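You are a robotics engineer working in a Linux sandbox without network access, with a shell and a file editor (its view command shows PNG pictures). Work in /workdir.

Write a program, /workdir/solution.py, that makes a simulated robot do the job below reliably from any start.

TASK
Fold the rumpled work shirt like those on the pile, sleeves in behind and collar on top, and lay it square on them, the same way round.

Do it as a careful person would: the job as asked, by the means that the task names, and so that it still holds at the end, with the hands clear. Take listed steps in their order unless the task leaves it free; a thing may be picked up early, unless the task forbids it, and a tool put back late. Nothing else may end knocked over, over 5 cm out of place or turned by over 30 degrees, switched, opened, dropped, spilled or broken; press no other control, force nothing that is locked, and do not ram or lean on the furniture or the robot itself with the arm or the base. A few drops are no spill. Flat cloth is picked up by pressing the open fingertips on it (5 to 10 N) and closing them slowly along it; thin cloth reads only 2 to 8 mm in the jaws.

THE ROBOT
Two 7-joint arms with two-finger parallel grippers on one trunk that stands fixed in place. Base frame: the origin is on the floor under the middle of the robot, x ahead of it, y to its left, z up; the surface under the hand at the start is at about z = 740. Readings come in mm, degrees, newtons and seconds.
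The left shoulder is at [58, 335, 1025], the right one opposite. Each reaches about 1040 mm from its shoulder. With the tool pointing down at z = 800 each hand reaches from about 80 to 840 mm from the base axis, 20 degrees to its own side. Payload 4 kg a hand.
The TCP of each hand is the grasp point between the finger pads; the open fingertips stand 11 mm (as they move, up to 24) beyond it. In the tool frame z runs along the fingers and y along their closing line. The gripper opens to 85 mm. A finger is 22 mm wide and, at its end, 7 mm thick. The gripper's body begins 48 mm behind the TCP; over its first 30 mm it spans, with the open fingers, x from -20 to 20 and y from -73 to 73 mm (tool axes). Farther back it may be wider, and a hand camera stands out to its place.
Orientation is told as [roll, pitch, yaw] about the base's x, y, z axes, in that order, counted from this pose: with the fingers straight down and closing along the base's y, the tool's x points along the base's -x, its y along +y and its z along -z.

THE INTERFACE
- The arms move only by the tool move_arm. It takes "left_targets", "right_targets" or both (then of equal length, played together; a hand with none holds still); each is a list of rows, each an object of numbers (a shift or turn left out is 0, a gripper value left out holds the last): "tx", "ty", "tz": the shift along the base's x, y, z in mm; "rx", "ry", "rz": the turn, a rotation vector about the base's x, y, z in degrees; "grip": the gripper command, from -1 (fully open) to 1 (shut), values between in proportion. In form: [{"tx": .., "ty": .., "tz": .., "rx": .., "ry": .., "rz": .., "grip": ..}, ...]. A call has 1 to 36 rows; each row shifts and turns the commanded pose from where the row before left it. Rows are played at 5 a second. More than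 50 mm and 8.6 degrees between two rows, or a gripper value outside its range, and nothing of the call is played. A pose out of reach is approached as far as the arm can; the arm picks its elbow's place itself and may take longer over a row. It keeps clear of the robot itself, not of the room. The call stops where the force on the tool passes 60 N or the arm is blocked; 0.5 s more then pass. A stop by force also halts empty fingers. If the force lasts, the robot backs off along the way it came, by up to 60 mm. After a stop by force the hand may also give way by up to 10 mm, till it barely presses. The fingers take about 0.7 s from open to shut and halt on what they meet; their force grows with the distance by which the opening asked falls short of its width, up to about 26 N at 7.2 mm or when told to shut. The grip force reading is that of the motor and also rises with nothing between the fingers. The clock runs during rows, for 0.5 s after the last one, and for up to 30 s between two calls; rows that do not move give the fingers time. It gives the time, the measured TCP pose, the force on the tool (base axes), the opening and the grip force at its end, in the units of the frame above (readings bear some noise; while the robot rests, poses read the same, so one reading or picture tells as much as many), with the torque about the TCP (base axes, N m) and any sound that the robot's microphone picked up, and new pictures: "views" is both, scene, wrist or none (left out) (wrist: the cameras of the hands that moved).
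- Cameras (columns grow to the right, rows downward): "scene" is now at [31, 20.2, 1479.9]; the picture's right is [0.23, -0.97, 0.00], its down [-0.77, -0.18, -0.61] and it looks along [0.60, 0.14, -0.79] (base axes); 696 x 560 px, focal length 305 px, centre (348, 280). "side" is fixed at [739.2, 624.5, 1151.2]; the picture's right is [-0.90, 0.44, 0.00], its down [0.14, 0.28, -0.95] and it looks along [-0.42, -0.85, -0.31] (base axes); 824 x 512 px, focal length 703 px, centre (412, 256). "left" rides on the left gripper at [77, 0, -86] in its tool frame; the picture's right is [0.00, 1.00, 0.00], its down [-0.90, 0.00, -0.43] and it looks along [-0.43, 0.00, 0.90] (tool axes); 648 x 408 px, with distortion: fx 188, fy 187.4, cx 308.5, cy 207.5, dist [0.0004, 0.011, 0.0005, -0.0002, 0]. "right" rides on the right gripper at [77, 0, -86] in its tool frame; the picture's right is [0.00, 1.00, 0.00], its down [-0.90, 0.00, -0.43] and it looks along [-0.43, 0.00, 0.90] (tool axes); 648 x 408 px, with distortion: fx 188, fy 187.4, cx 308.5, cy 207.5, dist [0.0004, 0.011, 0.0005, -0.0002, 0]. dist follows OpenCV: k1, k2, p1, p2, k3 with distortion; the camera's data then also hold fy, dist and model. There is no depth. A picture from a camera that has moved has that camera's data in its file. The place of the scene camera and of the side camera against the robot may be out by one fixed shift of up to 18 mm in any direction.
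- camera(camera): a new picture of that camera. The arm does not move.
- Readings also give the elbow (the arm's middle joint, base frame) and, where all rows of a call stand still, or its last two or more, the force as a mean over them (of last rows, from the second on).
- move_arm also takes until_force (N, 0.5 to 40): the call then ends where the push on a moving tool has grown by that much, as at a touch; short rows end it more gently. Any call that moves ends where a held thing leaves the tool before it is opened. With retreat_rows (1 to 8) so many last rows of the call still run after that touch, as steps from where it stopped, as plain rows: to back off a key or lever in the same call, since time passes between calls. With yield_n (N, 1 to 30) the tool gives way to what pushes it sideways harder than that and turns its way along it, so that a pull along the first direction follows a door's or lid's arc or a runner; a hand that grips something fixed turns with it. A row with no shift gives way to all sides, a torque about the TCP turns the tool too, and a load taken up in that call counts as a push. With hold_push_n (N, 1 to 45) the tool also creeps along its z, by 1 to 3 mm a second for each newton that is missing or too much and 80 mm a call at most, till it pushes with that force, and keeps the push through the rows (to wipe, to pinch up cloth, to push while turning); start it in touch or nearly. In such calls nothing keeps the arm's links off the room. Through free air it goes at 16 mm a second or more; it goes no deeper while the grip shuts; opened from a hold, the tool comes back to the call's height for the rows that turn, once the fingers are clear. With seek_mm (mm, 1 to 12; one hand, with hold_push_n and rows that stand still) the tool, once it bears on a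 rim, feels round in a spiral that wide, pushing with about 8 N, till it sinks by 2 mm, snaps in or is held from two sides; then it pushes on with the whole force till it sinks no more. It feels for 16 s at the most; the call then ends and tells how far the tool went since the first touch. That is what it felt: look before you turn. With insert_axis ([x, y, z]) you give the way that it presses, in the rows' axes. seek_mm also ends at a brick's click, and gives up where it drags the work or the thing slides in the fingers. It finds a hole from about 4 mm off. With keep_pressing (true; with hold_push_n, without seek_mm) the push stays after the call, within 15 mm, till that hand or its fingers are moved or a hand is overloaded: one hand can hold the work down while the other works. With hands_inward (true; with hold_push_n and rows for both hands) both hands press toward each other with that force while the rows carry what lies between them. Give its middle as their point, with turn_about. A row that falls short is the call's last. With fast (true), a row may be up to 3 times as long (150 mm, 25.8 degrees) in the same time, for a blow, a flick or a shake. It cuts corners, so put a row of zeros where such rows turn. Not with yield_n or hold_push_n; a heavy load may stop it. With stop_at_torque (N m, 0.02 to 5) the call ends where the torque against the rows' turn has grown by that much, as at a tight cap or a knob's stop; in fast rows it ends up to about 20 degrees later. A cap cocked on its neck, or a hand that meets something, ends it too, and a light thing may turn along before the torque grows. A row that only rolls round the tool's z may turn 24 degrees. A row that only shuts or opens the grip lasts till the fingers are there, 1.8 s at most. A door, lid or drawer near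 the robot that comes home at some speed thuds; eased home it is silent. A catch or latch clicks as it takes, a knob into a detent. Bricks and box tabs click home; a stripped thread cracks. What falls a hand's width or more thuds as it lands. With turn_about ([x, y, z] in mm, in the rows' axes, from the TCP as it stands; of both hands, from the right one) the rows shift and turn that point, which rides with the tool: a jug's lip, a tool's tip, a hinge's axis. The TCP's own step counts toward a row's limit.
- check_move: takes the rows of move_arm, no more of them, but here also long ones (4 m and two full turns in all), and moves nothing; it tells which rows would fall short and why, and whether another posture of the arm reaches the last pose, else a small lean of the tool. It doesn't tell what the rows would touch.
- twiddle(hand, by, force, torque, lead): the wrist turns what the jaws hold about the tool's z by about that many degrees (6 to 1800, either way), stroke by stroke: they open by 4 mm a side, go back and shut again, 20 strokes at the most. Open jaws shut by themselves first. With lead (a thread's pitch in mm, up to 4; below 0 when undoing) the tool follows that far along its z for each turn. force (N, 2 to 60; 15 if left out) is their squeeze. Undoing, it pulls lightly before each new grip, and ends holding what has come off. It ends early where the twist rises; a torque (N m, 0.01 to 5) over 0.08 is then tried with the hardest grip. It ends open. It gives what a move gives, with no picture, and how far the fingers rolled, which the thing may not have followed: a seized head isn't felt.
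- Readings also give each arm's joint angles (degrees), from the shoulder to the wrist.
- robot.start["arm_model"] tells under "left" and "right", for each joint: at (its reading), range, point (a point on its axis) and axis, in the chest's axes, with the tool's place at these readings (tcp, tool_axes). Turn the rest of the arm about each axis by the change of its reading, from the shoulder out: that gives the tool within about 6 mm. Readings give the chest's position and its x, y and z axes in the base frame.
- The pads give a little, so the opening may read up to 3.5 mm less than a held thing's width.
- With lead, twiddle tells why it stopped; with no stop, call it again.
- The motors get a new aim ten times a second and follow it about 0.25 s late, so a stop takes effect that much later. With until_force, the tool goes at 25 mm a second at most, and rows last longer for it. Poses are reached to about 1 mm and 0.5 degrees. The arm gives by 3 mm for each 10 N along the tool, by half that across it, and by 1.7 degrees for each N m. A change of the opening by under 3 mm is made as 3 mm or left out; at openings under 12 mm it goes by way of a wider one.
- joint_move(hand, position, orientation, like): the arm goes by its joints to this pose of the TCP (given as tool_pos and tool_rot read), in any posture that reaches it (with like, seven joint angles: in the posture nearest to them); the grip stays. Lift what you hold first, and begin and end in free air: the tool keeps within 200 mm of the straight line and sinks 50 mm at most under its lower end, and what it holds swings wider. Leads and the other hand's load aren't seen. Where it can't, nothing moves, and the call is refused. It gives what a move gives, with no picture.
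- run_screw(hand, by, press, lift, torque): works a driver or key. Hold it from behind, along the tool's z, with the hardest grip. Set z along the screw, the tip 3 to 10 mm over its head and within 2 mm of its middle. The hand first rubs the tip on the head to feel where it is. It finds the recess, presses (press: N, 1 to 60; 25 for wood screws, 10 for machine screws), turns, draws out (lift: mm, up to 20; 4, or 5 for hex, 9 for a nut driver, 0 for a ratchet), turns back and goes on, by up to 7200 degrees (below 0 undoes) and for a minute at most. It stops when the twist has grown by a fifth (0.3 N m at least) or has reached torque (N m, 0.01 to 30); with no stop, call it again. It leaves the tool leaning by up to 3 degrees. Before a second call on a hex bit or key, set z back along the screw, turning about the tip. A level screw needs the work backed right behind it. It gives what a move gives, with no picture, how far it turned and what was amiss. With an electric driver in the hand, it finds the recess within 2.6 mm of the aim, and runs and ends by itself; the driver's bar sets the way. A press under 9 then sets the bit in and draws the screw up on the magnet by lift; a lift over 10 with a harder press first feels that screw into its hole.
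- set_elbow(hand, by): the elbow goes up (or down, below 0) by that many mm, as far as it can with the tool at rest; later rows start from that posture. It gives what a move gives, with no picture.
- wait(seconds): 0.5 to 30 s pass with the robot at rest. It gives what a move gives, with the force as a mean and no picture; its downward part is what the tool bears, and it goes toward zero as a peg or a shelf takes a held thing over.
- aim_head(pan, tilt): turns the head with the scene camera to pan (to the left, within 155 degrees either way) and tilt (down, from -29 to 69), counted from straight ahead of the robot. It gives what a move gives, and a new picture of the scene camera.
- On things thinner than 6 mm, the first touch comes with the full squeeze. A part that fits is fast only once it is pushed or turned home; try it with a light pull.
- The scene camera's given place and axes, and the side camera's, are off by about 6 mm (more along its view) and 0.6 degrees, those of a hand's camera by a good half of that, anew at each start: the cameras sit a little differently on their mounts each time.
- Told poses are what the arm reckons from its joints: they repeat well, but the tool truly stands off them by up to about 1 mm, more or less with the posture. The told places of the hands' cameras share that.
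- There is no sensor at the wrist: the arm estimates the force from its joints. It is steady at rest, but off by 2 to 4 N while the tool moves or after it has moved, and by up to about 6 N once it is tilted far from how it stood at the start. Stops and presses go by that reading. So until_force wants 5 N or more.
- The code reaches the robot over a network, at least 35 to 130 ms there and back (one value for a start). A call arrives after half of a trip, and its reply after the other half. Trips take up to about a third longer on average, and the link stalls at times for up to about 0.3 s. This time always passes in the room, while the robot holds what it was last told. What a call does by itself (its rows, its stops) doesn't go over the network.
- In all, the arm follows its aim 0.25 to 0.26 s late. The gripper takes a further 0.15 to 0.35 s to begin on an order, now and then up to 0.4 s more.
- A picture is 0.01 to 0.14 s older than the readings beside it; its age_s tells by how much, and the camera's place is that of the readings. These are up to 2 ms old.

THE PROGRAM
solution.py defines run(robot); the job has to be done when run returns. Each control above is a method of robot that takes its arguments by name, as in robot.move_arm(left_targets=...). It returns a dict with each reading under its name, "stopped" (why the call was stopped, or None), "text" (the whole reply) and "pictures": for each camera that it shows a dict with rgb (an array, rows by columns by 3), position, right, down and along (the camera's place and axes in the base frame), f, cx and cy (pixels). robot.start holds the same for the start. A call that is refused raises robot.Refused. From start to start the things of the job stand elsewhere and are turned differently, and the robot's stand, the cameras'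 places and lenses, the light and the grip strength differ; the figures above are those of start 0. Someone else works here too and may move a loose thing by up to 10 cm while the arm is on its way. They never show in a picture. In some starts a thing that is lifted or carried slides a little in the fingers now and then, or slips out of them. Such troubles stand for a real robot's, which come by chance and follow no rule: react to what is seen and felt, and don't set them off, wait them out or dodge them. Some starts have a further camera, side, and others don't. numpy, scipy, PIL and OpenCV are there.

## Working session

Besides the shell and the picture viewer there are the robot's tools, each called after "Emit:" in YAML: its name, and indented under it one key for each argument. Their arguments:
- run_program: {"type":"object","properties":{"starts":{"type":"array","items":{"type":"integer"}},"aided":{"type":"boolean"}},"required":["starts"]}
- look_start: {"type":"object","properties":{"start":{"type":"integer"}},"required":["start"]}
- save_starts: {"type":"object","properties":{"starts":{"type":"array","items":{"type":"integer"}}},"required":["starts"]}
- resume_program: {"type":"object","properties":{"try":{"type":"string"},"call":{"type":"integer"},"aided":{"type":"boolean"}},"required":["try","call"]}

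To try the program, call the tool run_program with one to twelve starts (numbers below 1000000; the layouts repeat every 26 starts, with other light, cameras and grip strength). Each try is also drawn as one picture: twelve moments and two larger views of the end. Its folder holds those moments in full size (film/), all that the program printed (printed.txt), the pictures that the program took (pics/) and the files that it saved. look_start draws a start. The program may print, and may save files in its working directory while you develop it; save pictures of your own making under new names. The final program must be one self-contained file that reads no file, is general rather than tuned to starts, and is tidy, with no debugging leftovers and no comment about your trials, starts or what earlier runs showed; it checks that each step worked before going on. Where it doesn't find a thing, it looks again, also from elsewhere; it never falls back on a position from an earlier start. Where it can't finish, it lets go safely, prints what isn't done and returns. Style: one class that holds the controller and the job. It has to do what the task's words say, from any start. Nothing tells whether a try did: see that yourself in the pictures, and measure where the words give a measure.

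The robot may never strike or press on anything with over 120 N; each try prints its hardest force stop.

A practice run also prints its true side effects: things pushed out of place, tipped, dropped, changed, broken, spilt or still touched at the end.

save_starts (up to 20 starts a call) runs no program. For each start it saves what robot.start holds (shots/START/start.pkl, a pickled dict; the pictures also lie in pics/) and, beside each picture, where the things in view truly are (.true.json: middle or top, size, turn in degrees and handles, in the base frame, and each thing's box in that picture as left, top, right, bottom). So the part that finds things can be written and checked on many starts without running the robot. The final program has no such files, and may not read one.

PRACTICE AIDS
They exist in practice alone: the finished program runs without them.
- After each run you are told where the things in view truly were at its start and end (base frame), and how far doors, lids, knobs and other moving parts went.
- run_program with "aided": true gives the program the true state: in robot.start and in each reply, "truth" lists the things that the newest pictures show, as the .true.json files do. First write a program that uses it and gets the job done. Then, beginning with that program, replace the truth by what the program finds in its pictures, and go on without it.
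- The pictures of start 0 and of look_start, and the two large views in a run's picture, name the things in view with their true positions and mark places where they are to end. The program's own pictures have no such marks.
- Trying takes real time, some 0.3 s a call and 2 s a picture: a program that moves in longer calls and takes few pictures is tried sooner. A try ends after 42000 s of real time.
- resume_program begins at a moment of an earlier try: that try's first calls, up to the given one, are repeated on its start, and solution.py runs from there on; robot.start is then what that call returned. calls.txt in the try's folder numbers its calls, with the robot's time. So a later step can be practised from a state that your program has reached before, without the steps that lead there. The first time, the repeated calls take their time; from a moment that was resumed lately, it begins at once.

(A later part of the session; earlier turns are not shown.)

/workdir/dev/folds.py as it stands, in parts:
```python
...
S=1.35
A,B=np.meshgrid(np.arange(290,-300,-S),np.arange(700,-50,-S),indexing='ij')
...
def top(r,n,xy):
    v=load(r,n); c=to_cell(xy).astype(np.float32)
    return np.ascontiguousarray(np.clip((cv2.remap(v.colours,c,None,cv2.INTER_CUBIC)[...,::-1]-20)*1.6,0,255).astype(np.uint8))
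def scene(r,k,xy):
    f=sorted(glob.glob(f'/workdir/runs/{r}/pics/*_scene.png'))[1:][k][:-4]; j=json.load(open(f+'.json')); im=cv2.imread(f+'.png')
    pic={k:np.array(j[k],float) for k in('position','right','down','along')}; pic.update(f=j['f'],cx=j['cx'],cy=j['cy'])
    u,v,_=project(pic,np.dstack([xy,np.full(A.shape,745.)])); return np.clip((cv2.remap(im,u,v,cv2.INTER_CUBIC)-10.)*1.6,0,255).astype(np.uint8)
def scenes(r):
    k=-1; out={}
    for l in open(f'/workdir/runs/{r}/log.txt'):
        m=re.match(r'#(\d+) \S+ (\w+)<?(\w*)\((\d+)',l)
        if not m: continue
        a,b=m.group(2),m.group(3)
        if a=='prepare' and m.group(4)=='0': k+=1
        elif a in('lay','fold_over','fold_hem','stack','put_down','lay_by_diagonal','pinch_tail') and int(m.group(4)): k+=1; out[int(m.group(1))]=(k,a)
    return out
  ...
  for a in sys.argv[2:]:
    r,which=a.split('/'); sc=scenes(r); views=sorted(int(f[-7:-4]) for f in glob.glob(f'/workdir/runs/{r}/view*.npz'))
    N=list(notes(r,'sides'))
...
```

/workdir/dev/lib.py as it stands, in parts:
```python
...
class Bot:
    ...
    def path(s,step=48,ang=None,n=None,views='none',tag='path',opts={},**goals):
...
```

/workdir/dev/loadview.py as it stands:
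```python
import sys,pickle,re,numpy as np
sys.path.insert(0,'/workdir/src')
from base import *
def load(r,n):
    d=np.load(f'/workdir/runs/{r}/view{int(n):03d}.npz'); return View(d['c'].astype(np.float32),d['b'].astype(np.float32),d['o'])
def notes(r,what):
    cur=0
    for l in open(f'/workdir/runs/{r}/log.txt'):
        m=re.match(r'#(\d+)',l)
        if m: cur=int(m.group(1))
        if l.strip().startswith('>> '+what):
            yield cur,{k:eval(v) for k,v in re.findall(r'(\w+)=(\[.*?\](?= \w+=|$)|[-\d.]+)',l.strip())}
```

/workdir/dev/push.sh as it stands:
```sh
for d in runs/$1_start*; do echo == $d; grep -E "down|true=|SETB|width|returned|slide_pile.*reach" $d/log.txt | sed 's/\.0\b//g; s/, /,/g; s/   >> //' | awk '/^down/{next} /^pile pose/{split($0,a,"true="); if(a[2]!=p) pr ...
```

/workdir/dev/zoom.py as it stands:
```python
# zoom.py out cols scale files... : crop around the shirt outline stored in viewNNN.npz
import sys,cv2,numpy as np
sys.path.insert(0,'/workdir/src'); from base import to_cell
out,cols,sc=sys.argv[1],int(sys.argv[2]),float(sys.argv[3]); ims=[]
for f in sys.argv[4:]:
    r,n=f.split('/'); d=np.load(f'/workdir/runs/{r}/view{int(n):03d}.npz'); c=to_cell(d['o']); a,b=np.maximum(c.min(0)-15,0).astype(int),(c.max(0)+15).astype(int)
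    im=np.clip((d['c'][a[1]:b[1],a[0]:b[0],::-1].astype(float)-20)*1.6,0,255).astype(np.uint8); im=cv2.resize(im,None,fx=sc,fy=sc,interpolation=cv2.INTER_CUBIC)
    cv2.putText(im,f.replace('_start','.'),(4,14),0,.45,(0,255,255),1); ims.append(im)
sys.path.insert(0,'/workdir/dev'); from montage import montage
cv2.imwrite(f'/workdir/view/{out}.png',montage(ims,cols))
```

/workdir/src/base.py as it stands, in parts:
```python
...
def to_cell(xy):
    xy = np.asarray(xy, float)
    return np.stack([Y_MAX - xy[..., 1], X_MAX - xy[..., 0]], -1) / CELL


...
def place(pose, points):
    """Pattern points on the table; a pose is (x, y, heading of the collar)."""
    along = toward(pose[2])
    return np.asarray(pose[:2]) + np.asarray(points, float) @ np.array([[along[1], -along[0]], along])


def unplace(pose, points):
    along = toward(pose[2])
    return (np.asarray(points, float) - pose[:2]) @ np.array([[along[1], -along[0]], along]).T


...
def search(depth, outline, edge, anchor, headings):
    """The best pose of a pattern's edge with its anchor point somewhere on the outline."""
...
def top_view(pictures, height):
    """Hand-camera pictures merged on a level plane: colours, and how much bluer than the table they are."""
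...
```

View /workdir/view/st.png

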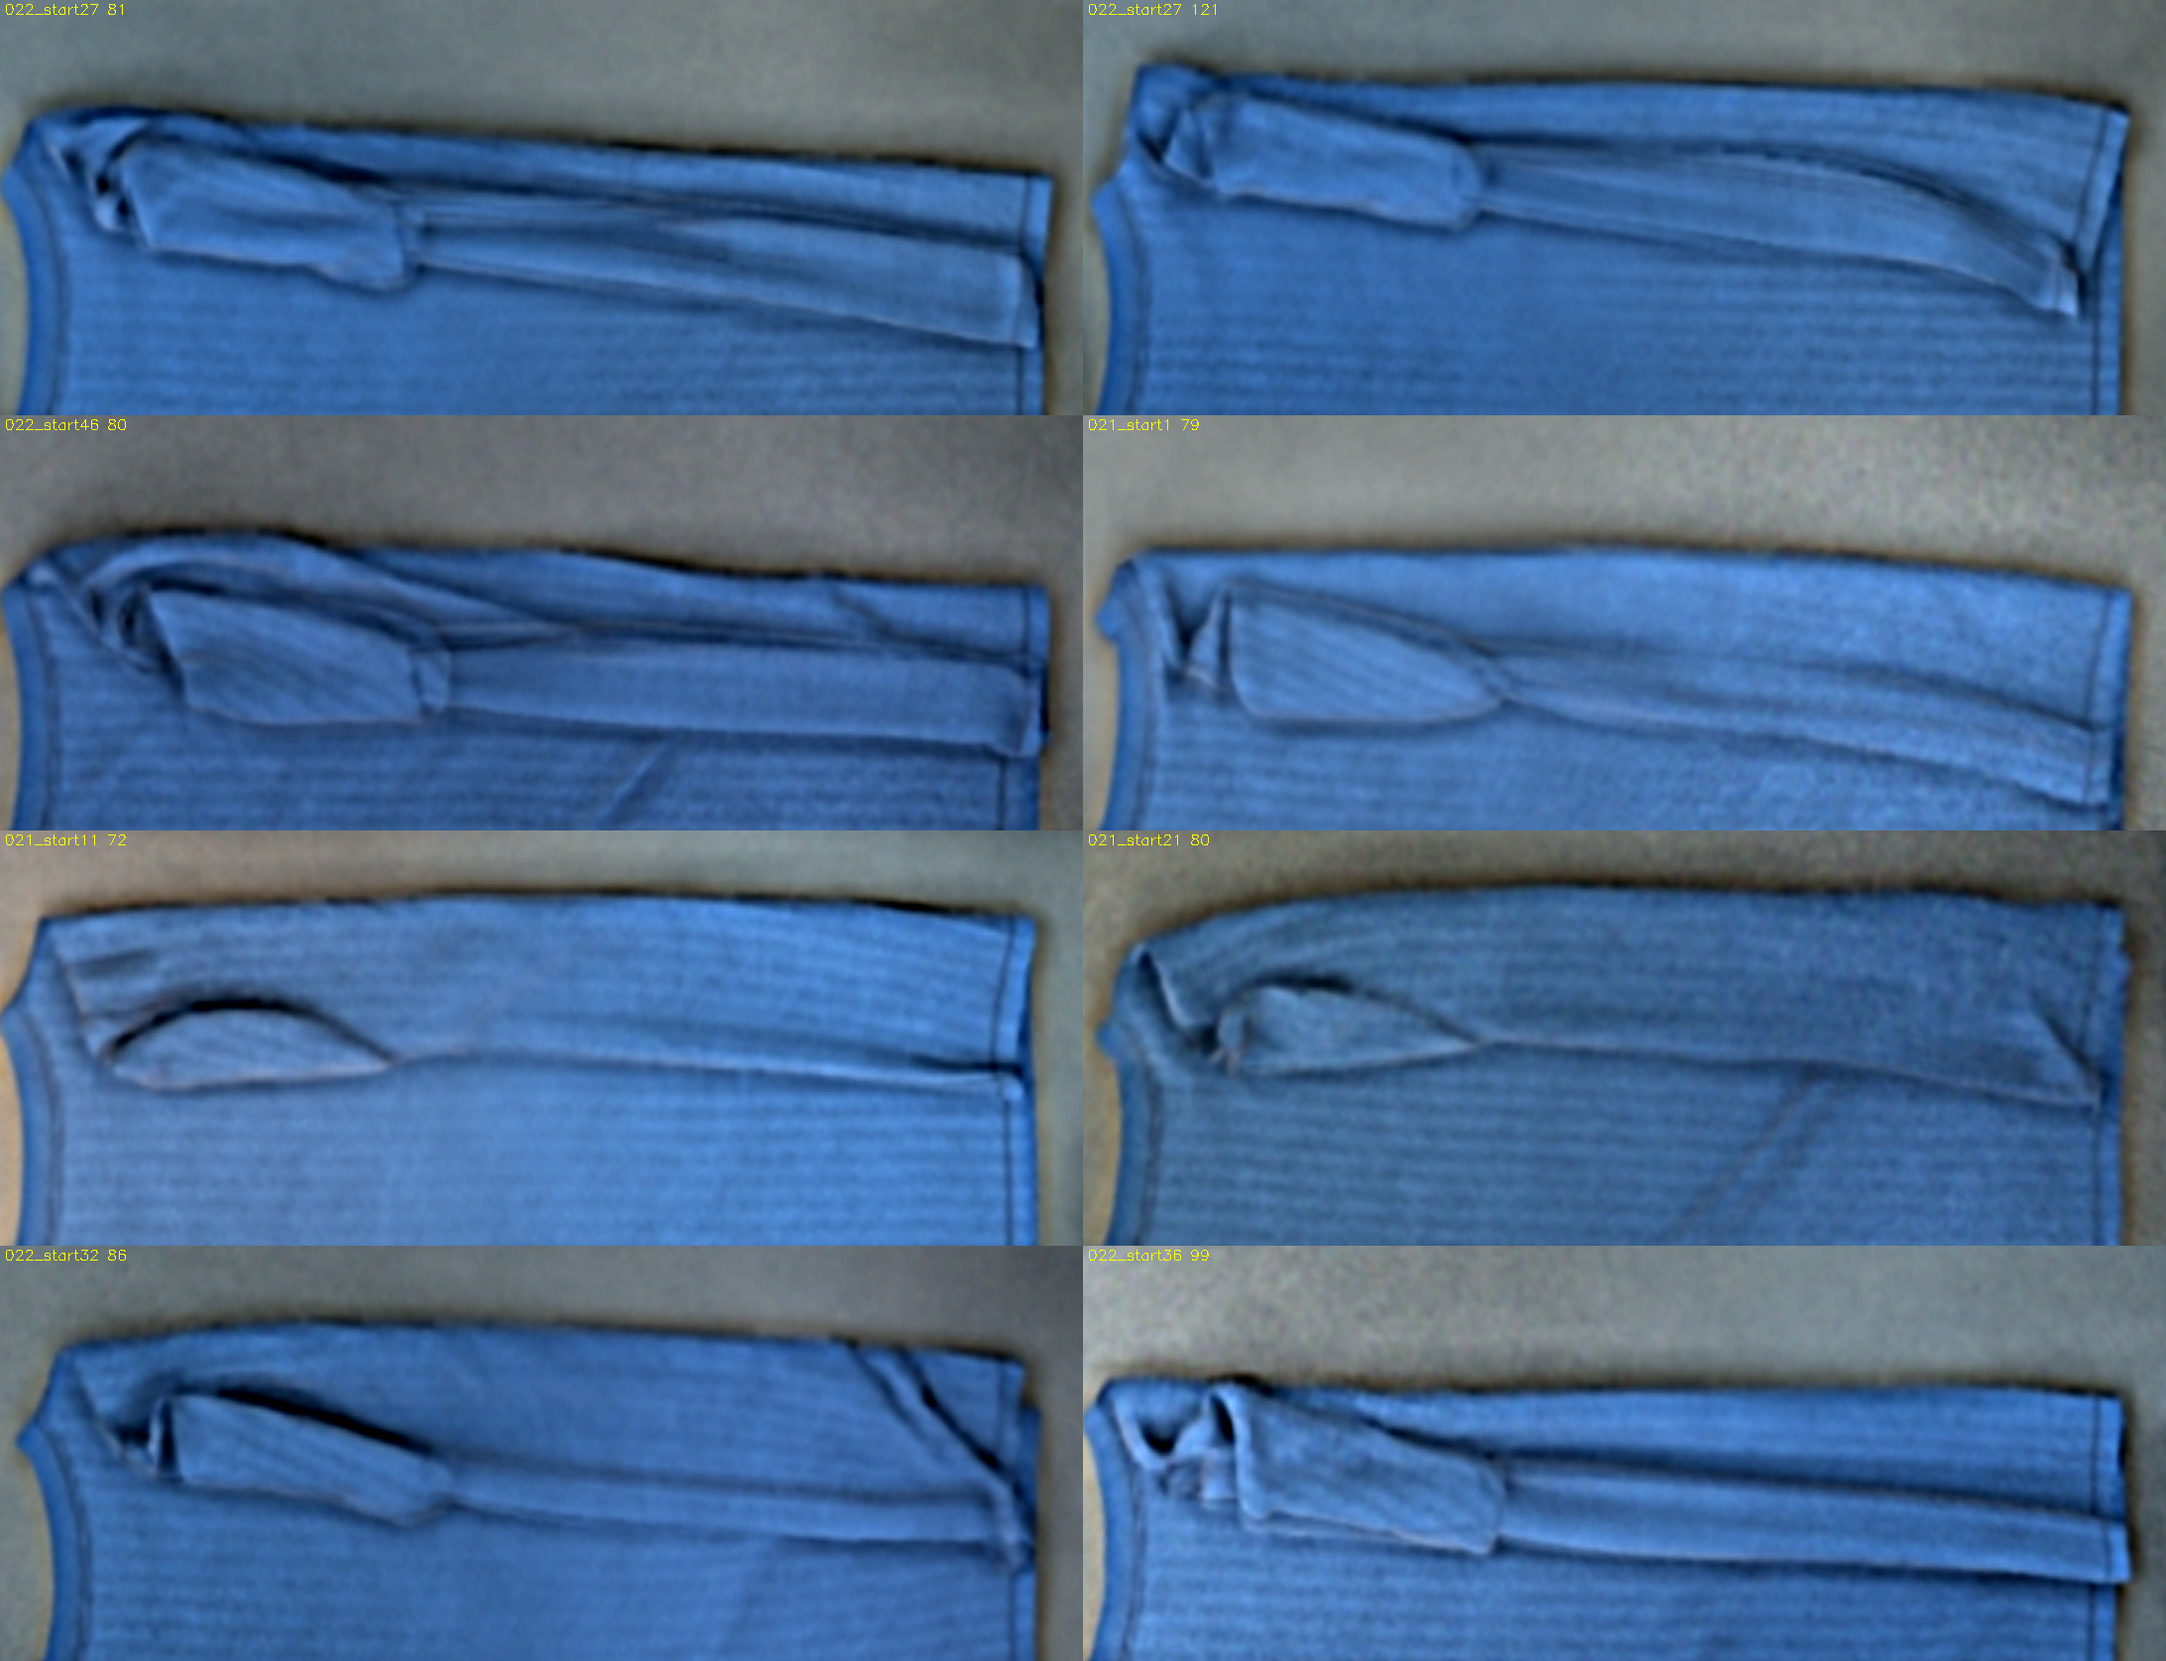

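```bash
cd /workdir; python3 - <<'E'
import sys,glob,re; sys.path.insert(0,'/workdir/dev')
from loadview import *
for d in sorted(glob.glob('/workdir/runs/02[012]_start*')):
    r=d.split('/')[-1]
    for l in open(d+'/log.txt'):
        m=re.match(r'#(\d+) \S+ (\S+?)\(.*L\[(.*?)\] w(\S+) t(\d+).*R\[(.*?)\] w(\S+) t(\d+)',l)
        if m and m.group(2).startswith('pinch<'): t0=(m.group(5),m.group(8))
        if m and m.group(2).startswith('fold_over'): t1=(m.group(5),m.group(8)); end=np.array([eval(m.group(3)),eval(m.group(6))],float)
        if '>> sides' in l:
            k={k:eval(v) for k,v in re.findall(r'(\w+)=(\[.*?\](?= \w+=|$)|[-\d.]+)',l.strip())}; pose=np.array(k['pose'])
            if k['held'][0][0]>0:
                E=np.array(k['edges'])[:,1]; e=unplace(pose,end[:,:2])[:,0]
                print(r,'lean',t0,'->',t1,'F-stop/2 shoulder',int(E[3]-e[0]/2),'mid',int(E[2]-e.mean()/2),'hem',int(E[:2].mean()-e[1]/2))
E
grep -E '>> side |lay<lay_by|pinch<|put_down' runs/022_start38/log.txt | sed 's/ j3,7:[-0-9,]*//g; s/^ *>> //; s/, /,/g; s/\.0\b//g' | cut -c1-150; python3 dev/zoom.py z 5 0.9 $(ls runs/022_start38/view*.npz | sed 's/runs\///; s/view//; s/.npz//')
```

```text
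020_start18 lean ('39', '41') -> ('8', '17') F-stop/2 shoulder 102 mid 109 hem 104
020_start21 lean ('13', '11') -> ('0', '0') F-stop/2 shoulder 98 mid 115 hem 108
020_start22 lean ('30', '25') -> ('3', '0') F-stop/2 shoulder 94 mid 106 hem 111
020_start3 lean ('22', '26') -> ('0', '0') F-stop/2 shoulder 80 mid 83 hem 72
020_start6 lean ('20', '18') -> ('8', '0') F-stop/2 shoulder 94 mid 112 hem 119
020_start8 lean ('12', '10') -> ('0', '0') F-stop/2 shoulder 93 mid 109 hem 113
021_start1 lean ('15', '14') -> ('0', '0') F-stop/2 shoulder 55 mid 71 hem 74
021_start1 lean ('21', '20') -> ('0', '0') F-stop/2 shoulder 62 mid 73 hem 78
021_start1 lean ('13', '12') -> ('0', '0') F-stop/2 shoulder 65 mid 81 hem 91
021_start11 lean ('13', '8') -> ('0', '0') F-stop/2 shoulder 91 mid 108 hem 115
021_start18 lean ('37', '42') -> ('10', '12') F-stop/2 shoulder 84 mid 100 hem 105
021_start21 lean ('16', '11') -> ('0', '0') F-stop/2 shoulder 97 mid 113 hem 123
021_start8 lean ('15', '14') -> ('0', '0') F-stop/2 shoulder 74 mid 95 hem 102
022_start27 lean ('17', '18') -> ('0', '0') F-stop/2 shoulder 63 mid 72 hem 76
022_start27 lean ('19', '15') -> ('0', '0') F-stop/2 shoulder 75 mid 93 hem 104
022_start32 lean ('17', '14') -> ('0', '0') F-stop/2 shoulder 93 mid 106 hem 111
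022_start32 lean ('8', '11') -> ('0', '0') F-stop/2 shoulder 149 mid 93 hem 94
022_start36 lean ('26', '27') -> ('0', '0') F-stop/2 shoulder 58 mid 76 hem 89
022_start36 lean ('27', '31') -> ('3', '2') F-stop/2 shoulder 68 mid 84 hem 90
022_start46 lean ('22', '17') -> ('0', '0') F-stop/2 shoulder 63 mid 75 hem 73
022_start46 lean ('25', '18') -> ('0', '0') F-stop/2 shoulder 72 mid 88 hem 95
022_start51 lean ('22', '24') -> ('0', '0') F-stop/2 shoulder 83 mid 98 hem 90
side sign=1 pose=[34.2,-77.2,28.8] cost=42.3 expected=0 up=0
side sign=-1 pose=[1049.9,-176.5,140.5] cost=43.1 expected=0 up=0
#36 [83|266] pinch<take(8) L[470,-114,776] w6 t8 F1 R[440,-453,1076] w85.2 t0 F2 
#42 [97.3|702] pinch<pinch_tail(6) L[576,280,1161] w4.4 t4 F1 R[615,59,770] w3.2 t0 F1 
#43 [100.3|794] lay<lay_by_diagonal(12) L[307,366,1310] w5.6 t22 F10 R[306,-246,1310] w3.2 t23 F10 
#44 [104.8|932] lay<lay_by_diagonal(19) L[851,366,756] w5.6 t14 F12 R[852,-245,754] w3.2 t14 F10 
side sign=1 pose=[887.9,388.6,274.9] cost=11.7 expected=0 up=0
side sign=-1 pose=[804.6,-282.9,70.8] cost=22 expected=0 up=0
#53 [125.3|1176] pinch<take(6) L[678,276,771] w2.8 t0 F1 R[440,-358,1075] w85.2 t0 F0 
#62 [141.4|1539] pinch<pinch_tail(6) L[576,281,1160] w2.8 t4 F1 R[550,-134,770] w3.2 t0 F0 
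#63 [144.2|1599] lay<lay_by_diagonal(11) L[307,419,1310] w2.8 t22 F4 R[307,-299,1311] w3.2 t23 F5 
#64 [148.9|1728] lay<lay_by_diagonal(19) L[851,418,752] w2.8 t14 F3 R[851,-297,753] w3.2 t13 F5 
side sign=1 pose=[1055.3,358.6,233.1] cost=21.4 expected=1 up=0
side sign=-1 pose=[657.4,474.4,261.8] cost=27.5 expected=1 up=0
#74 [170.6|1949] pinch<take(6) L[513,164,770] w2.8 t0 F2 R[440,-359,1076] w85.2 t0 F2 
#83 [187.6|2388] pinch<pinch_tail(6) L[576,280,1160] w2.8 t3 F0 R[624,-139,770] w2.4 t0 F0 
#84 [190.4|2454] lay<lay_by_diagonal(11) L[308,420,1311] w2.8 t22 F2 R[308,-300,1309] w2.4 t22 F1 
#85 [194.8|2565] lay<lay_by_diagonal(19) L[849,419,748] w2.8 t13 F3 R[850,-301,749] w2.4 t13 F2 
side sign=1 pose=[989.5,202.1,203.4] cost=10.7 expected=1 up=0
side sign=-1 pose=[983.8,-88.3,152.6] cost=13.6 expected=1 up=0
#94 [212.2|2713] pinch<take(6) L[387,306,771] w4.4 t2 F1 R[440,-360,1074] w84.8 t0 F1 
#103 [228.8|3135] pinch<pinch_tail(6) L[577,280,1160] w3.6 t4 F0 R[667,-124,770] w4 t0 F0 
#104 [231.6|3205] lay<lay_by_diagonal(11) L[308,420,1310] w3.6 t22 F2 R[308,-300,1311] w4 t22 F1 
#105 [236.2|3337] lay<lay_by_diagonal(19) L[850,419,749] w3.6 t13 F3 R[851,-300,750] w4 t14 F6 
side sign=1 pose=[1041,247.7,216.3] cost=5.7 expected=1 up=0
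side sign=-1 pose=[647.5,349.3,263.3] cost=25.8 expected=1 up=0
#115 [258.6|3519] pinch<take(6) L[433,191,771] w3.2 t0 F0 R[440,-359,1075] w85.2 t0 F1 
#124 [275.5|3894] pinch<pinch_tail(6) L[576,280,1160] w3.2 t4 F1 R[600,-67,771] w2.4 t0 F1 
#125 [278.3|3962] lay<lay_by_diagonal(11) L[307,418,1310] w3.6 t22 F3 R[307,-299,1310] w2.8 t22 F6 
#126 [283.1|4077] lay<lay_by_diagonal(19) L[852,417,752] w3.6 t14 F4 R[852,-297,752] w2.8 t14 F4 
side sign=1 pose=[986.1,246.4,207.5] cost=13.6 expected=1 up=0
side sign=-1 pose=[997,-9.1,160.4] cost=12.7 expected=1 up=0
#135 [302.9|4223] pinch<take(6) L[386,307,770] w3.2 t2 F1 R[440,-359,1074] w85.2 t0 F2 
#144 [320.1|4642] pinch<pinch_tail(6) L[577,279,1160] w2.8 t4 F0 R[539,-168,770] w4 t0 F1 
#145 [323.6|4756] lay<lay_by_diagonal(11) L[308,421,1310] w2.8 t22 F1 R[308,-300,1310] w4 t22 F0 
#146 [328.2|4882] lay<lay_by_diagonal(19) L[850,420,750] w2.8 t14 F5 R[850,-301,750] w4 t14 F4 
side sign=1 pose=[1017.3,293.3,224] cost=6.5 expected=1 up=0
side sign=-1 pose=[620.4,374,263.4] cost=25.6 expected=1 up=0
#156 [352.3|5075] pinch<take(6) L[427,156,770] w3.2 t0 F1 R[440,-359,1075] w85.2 t0 F2 
#165 [370.9|5535] pinch<pinch_tail(6) L[577,280,1160] w3.2 t4 F2 R[625,-40,770] w4.4 t0 F1 
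#166 [373.7|5631] lay<lay_by_diagonal(11) L[307,414,1311] w4.4 t22 F14 R[306,-295,1308] w4.8 t22 F14 
#167 [378.2|5790] lay<lay_by_diagonal(19) L[851,413,751] w4 t13 F12 R[850,-291,754] w4.8 t13 F13 
side sign=1 pose=[1023.5,266.6,217.3] cost=12.1 expected=1 up=0
side sign=-1 pose=[666.2,468.3,264] cost=15.3 expected=1 up=0
#176 [397.9|5997] pinch<take(6) L[407,223,770] w2.4 t0 F1 R[441,-359,1075] w85.2 t0 F0 
#184 [415.2|6436] pinch<pinch_tail(6) L[577,279,1160] w2.4 t4 F0 R[668,-146,768] w3.2 t0 F2 
#185 [418.8|6517] lay<lay_by_diagonal(11) L[308,422,1310] w2.4 t23 F0 R[308,-300,1310] w3.2 t22 F0 
#186 [423.3|6619] lay<lay_by_diagonal(19) L[850,419,748] w2.4 t13 F3 R[850,-300,750] w3.2 t14 F6 
side sign=1 pose=[1004.4,252.1,217.8] cost=3 expected=1 up=0
side sign=-1 pose=[610.5,388.4,259.9] cost=22.8 expected=1 up=0
#196 [445.4|6807] pinch<take(6) L[395,181,771] w3.2 t0 F1 R[439,-360,1076] w85.2 t0 F2 
```

View /workdir/view/z.png

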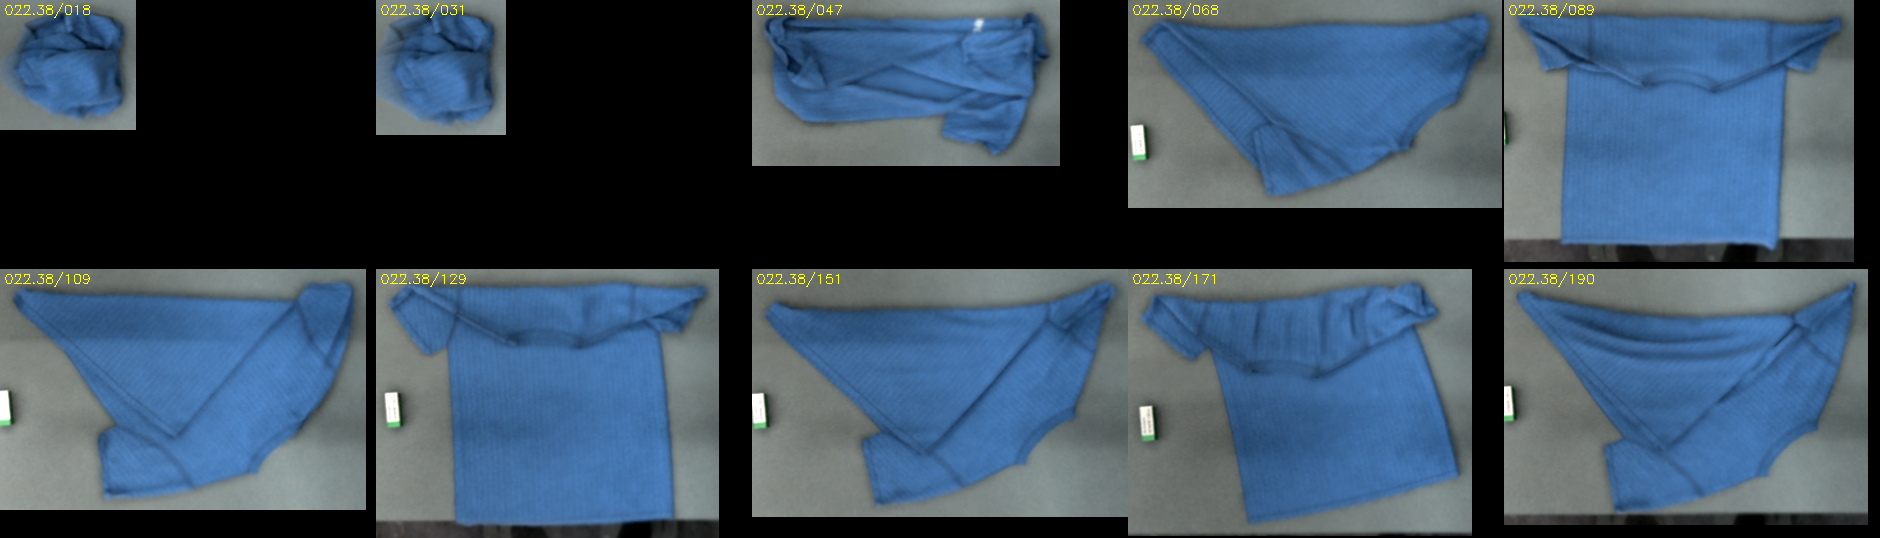

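```bash
cd /workdir; cat > dev/hangs.py <<'E'
# hangs.py RUN... : for each diagonal lay: view before (pinch marked), tail seen by the right camera (pinch marked), view after
import sys,json,cv2,re,glob,numpy as np
sys.path.insert(0,'/workdir/dev')
from folds import *
def crop(c,marks,y0,t,w=1000):
    im=np.clip((c[...,::-1].astype(float)-20)*1.6,0,255).astype(np.uint8).copy()
    for m,col in marks: cv2.circle(im,tuple(int(x) for x in to_cell(m[:2])),6,col,2)
    a=to_cell([930,y0+w/2]).astype(int); im=im[a[1]:a[1]+340,max(a[0],0):max(a[0],0)+w//2]; im=cv2.resize(im,None,fx=.75,fy=.75,interpolation=cv2.INTER_AREA); cv2.putText(im,t,(4,14),0,.45,(0,255,255),1); return im
ims=[]
for a in sys.argv[1:]:
    r,_,sel=a.partition('/'); views=sorted(int(f[-7:-4]) for f in glob.glob(f'/workdir/runs/{r}/view*.npz')); sc=scenes(r); S=sorted(glob.glob(f'/workdir/runs/{r}/pics/*_scene.png'))[1:]; k=-1
    for l in open(f'/workdir/runs/{r}/log.txt'):
        if '>> ws' in l: mid=float(re.search(r'middle=(\S+)',l).group(1))
        m=re.match(r'#(\d+) \S+ (\S+?)\(.*L\[(.*?)\] w(\S+) t(\d+).*R\[(.*?)\] w(\S+) t(\d+)',l)
        if not m: continue
        n,who,L,R=int(m.group(1)),m.group(2),np.array(eval(m.group(3))),np.array(eval(m.group(6)))
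        if who=='pinch<take': first=(n,L)
        if who=='pinch<pinch_tail': tail=(n,R)
        if who=='release<lay' and first[0]<locals().get('tail',(0,))[0]:
            k+=1
            if sel and str(k) not in sel: continue
            b=max(v for v in views if v<first[0]); aft=[v for v in views if v>n]
            c=[x for x in sc if first[0]<x<tail[0]]; f0,f1=S[sc[c[0]][0]],S[sc[c[-1]][0]]
            f=[g for g in sorted(glob.glob(f'/workdir/runs/{r}/pics/*_right.png')) if g>f1][0]; j=json.load(open(f[:-4]+'.json')); pic={q:np.array(j[q],float) for q in('position','right','down','along','dist')}; pic.update(f=j['f'],fy=j['fy'],cx=j['cx'],cy=j['cy'],rgb=cv2.imread(f)[...,::-1])
            ims+=[crop(load(r,b).colours,[(first[1],(0,0,255))],mid,f'{r} {b}'),cv2.resize(cv2.imread(f0)[0:420,150:550],None,fx=.61,fy=.61,interpolation=cv2.INTER_AREA),crop(top_view([pic],744)[0],[(tail[1],(0,255,0))],mid,f'tail {tail[1][1]-min(mid-170,170):.0f}',800)]
            ims+=[crop(load(r,aft[0]).colours,[],mid,'after')] if aft else [ims[-1]]
H=max(i.shape[0] for i in ims); ims=[np.pad(i,((0,H-i.shape[0]),(0,4),(0,0))) for i in ims]
rows=[np.hstack(ims[i:i+4]) for i in range(0,len(ims),4)]; W=max(x.shape[1] for x in rows); rows=[np.pad(x,((0,3),(0,W-x.shape[1]),(0,0))) for x in rows]
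if len(rows)>7:
    rows+=[rows[0]*0]*(len(rows)%2); h=len(rows)//2; out=np.hstack([np.vstack(rows[:h]),np.vstack(rows[h:])])
else: out=np.vstack(rows)
cv2.imwrite('/workdir/view/h.png',out)
E
python3 dev/hangs.py 022_start38/0123456
```

```text
(no output)
```

View /workdir/view/h.png

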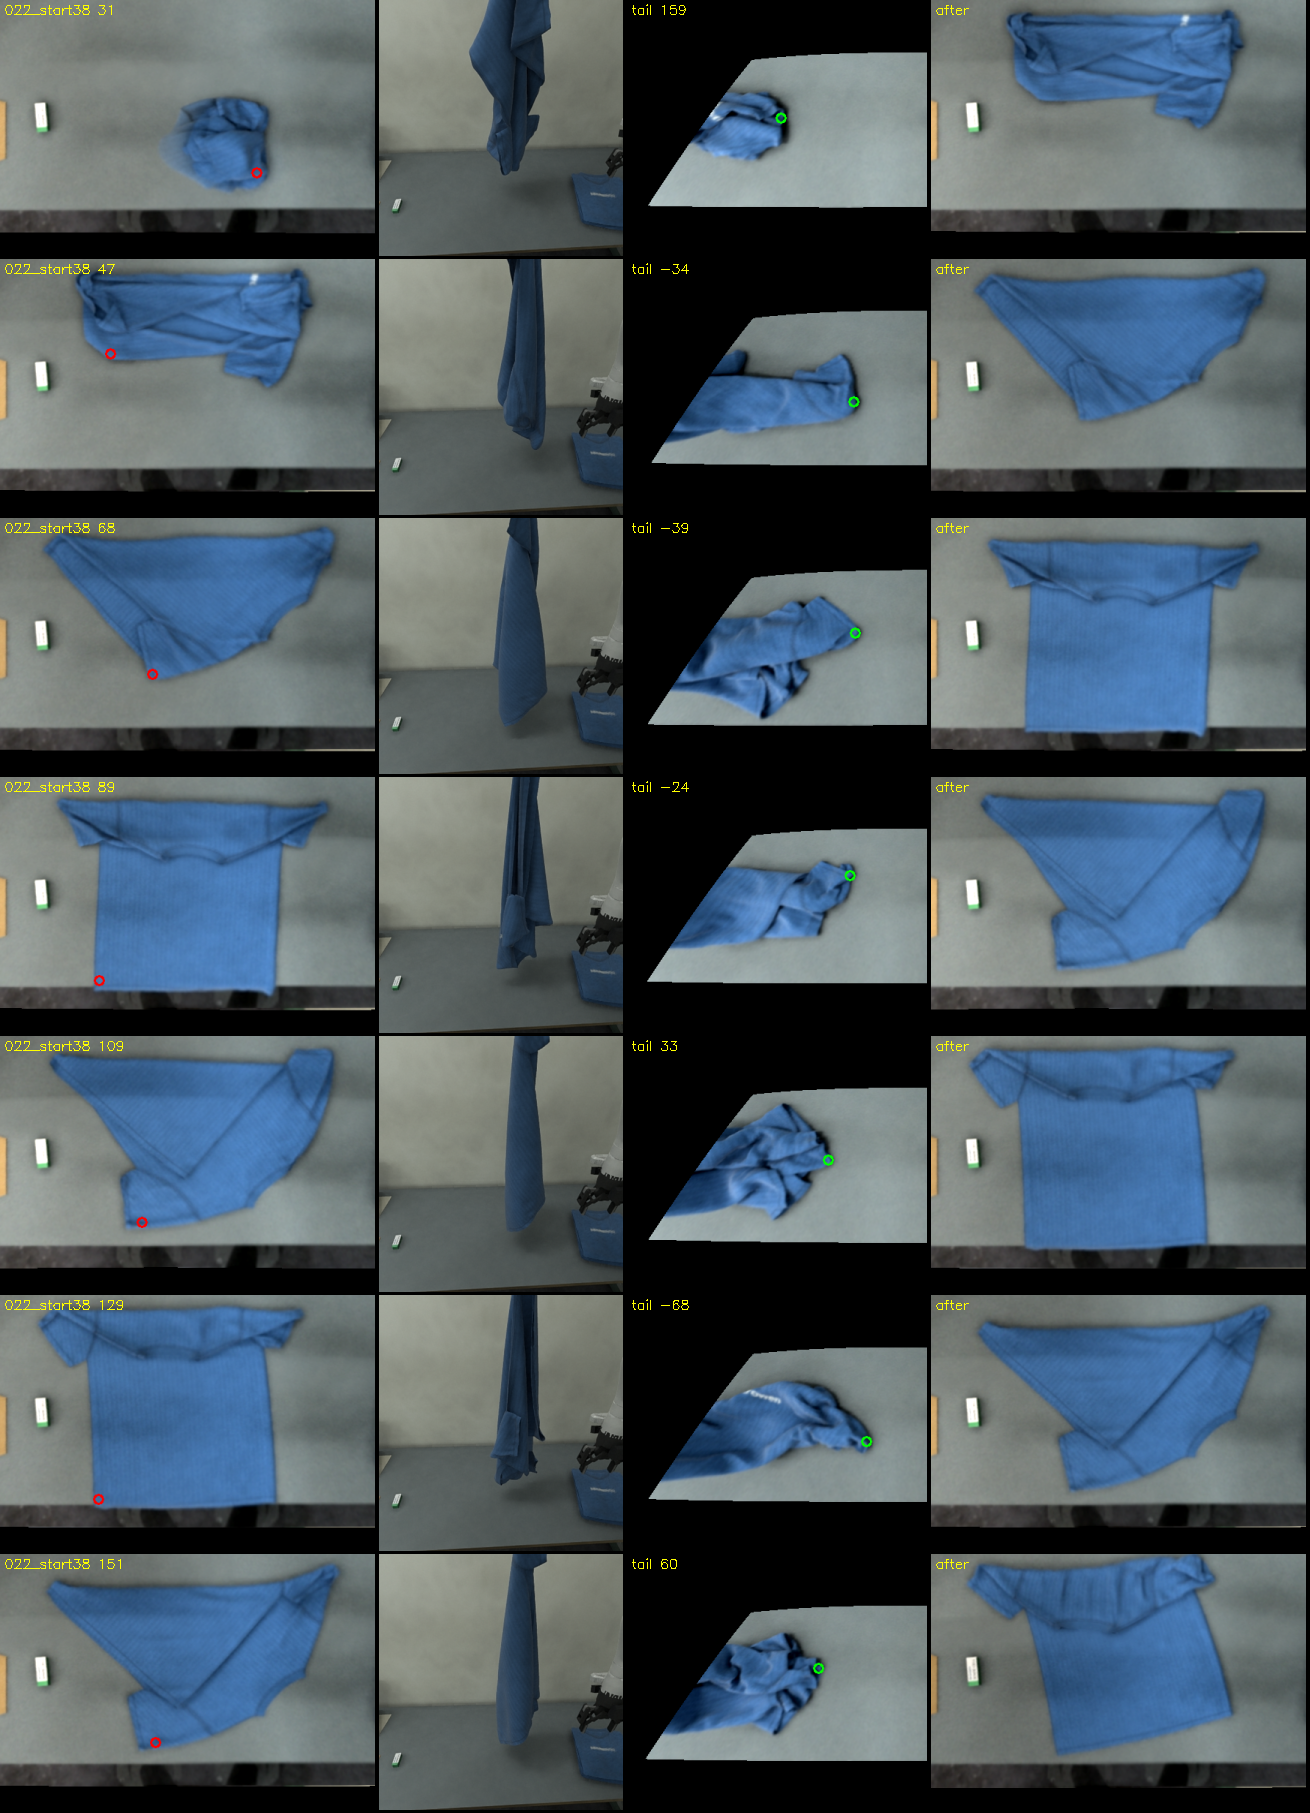

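```bash
cd /workdir; cat > dev/hems.py <<'E'
# hems.py RUN... : strip, scene at the end of the hem fold, package, placed
import sys; sys.path.insert(0,'/workdir/dev')
import folds; from folds import *
S=1.25; folds.A,folds.B=A,B=np.meshgrid(np.arange(220,-220,-S),np.arange(420,-90,-S),indexing='ij'); ims=[]
lab=lambda o,t:cv2.putText(np.ascontiguousarray(o),t,(4,14),0,.5,(0,255,255),1)
at=lambda p,A=A,B=B:place(np.array(p),np.dstack([A,B]).reshape(-1,2)).reshape(A.shape+(2,))
for r in sys.argv[1:]:
    sc=scenes(r); P=list(notes(r,'placed')); L=open(f'/workdir/runs/{r}/log.txt').read()
    for n,k in notes(r,'package'):
        m,q=[x for x in notes(r,'sides') if x[0]<n][-1]; c=max(x for x in sc if x<n)
        a,b=np.meshgrid(np.arange(220,-220,-S),np.arange(700,-40,-S),indexing='ij')
        row=[lab(top(r,m,at(q['pose'],a,b)),f'{r} {m}'),lab(scene(r,sc[c][0],at(k['pose'])),str(c)),lab(top(r,n,at(k['pose'])),str(n))]
        p=[x for x in P if n<x[0]<n+60]
        if p:
            pile=[x for x in notes(r,'pile pose') if x[0]==p[0][0]][0][1]['pose']; o=top(r,p[0][0],at(pile,A,B-165))
            cv2.rectangle(o,(int((420-165-186)/S),int(77/S)),(int((420-165+186)/S),int(363/S)),(0,255,255),1); row.append(lab(o,'placed'))
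        else: row.append(row[-1]*0)
        ims.append(np.hstack(row))
cv2.imwrite('/workdir/view/h.png',np.vstack(ims))
E
python3 dev/hems.py 022_start27 022_start36 022_start46 022_start51; for r in 27 36 46 51; do grep -E 'fold_hem|pinch<take' runs/022_start$r/log.txt | grep -B1 -A1 'fold_hem' | sed 's/ j3,7:[-0-9,]*//g' | head -5; grep -B1 -E '>> package' runs/022_start$r/log.txt | head -1; done
```

```text
#135 [338.5|3915] pinch<take(6) L[550, -315, 767] w4.3 t37 F1 R[732, -307, 762] w2.3 t4 F2 
#136 [343.3|4064] fold_hem<fold_and_stack(17) L[519, 302, 779] w4.3 t5 F2 R[703, 311, 779] w2.3 t35 F2 
#137 [346.4|4123] release<fold_hem(5) L[513, 330, 867] w32.5 t5 F0 R[708, 339, 867] w32.5 t42 F3 
#154 [385.4|4311] pinch<take(8) L[524, 332, 771] w6.1 t8 F1 R[442, -409, 1073] w85.3 t0 F1 
     T [[606, 323, 744], [513, 292, 750], [459, 239, 746], [699, 254, 745]] neck [607, 340, 742] 0.26 796.0
#154 [378.3|4262] pinch<take(6) L[701, 81, 761] w3.6 t3 F0 R[516, 69, 766] w2.0 t21 F1 
#155 [380.9|4348] fold_hem<fold_and_stack(9) L[705, -197, 810] w3.6 t23 F1 R[522, -209, 810] w2.0 t7 F2 
#156 [384.7|4495] fold_hem<fold_and_stack(15) L[696, 400, 778] w3.6 t0 F2 R[511, 389, 778] w2.0 t38 F2 
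#157 [387.8|4579] release<fold_hem(5) L[701, 428, 866] w31.7 t0 F1 R[505, 416, 868] w32.0 t39 F1 
#202 [505.9|6349] pinch<take(8) L[485, 363, 772] w1.6 t8 F2 R[440, -90, 1075] w84.8 t0 F1 
     T [[670, 433, 748], [542, 351, 758], [523, 359, 749], [713, 339, 745]] neck [655, 447, 742] 0.26 798.0
#139 [326.4|3868] pinch<take(6) L[534, -421, 767] w3.6 t40 F2 R[708, -417, 763] w3.3 t4 F1 
#140 [330.6|3991] fold_hem<fold_and_stack(17) L[527, 207, 778] w3.6 t8 F1 R[701, 211, 778] w3.3 t23 F3 
#141 [332.9|4063] release<fold_hem(5) L[521, 235, 869] w32.3 t7 F1 R[707, 238, 868] w32.0 t29 F2 
     T [[661, 193, 748], [543, 224, 746], [480, 135, 755], [663, 149, 751]] neck [616, 237, 742] 0.25 783.0
#108 [263.5|3207] pinch<take(6) L[681, -6, 759] w3.2 t4 F1 R[525, -22, 764] w2.4 t16 F2 
#109 [266.1|3300] fold_hem<fold_and_stack(9) L[685, -276, 811] w3.2 t30 F2 R[529, -291, 810] w2.4 t6 F2 
#110 [270.6|3447] fold_hem<fold_and_stack(15) L[679, 327, 778] w3.2 t0 F1 R[523, 314, 778] w2.4 t34 F1 
#111 [272.8|3509] release<fold_hem(5) L[685, 355, 868] w32.3 t0 F2 R[517, 341, 867] w32.3 t39 F1 
#181 [439.3|5727] pinch<take(8) L[469, 349, 772] w3.2 t8 F1 R[441, -101, 1074] w85.1 t0 F1 
     T [[610, 275, 758], [564, 291, 755], [494, 264, 752], [657, 273, 745]] neck [628, 365, 742] 0.25 789.0
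```

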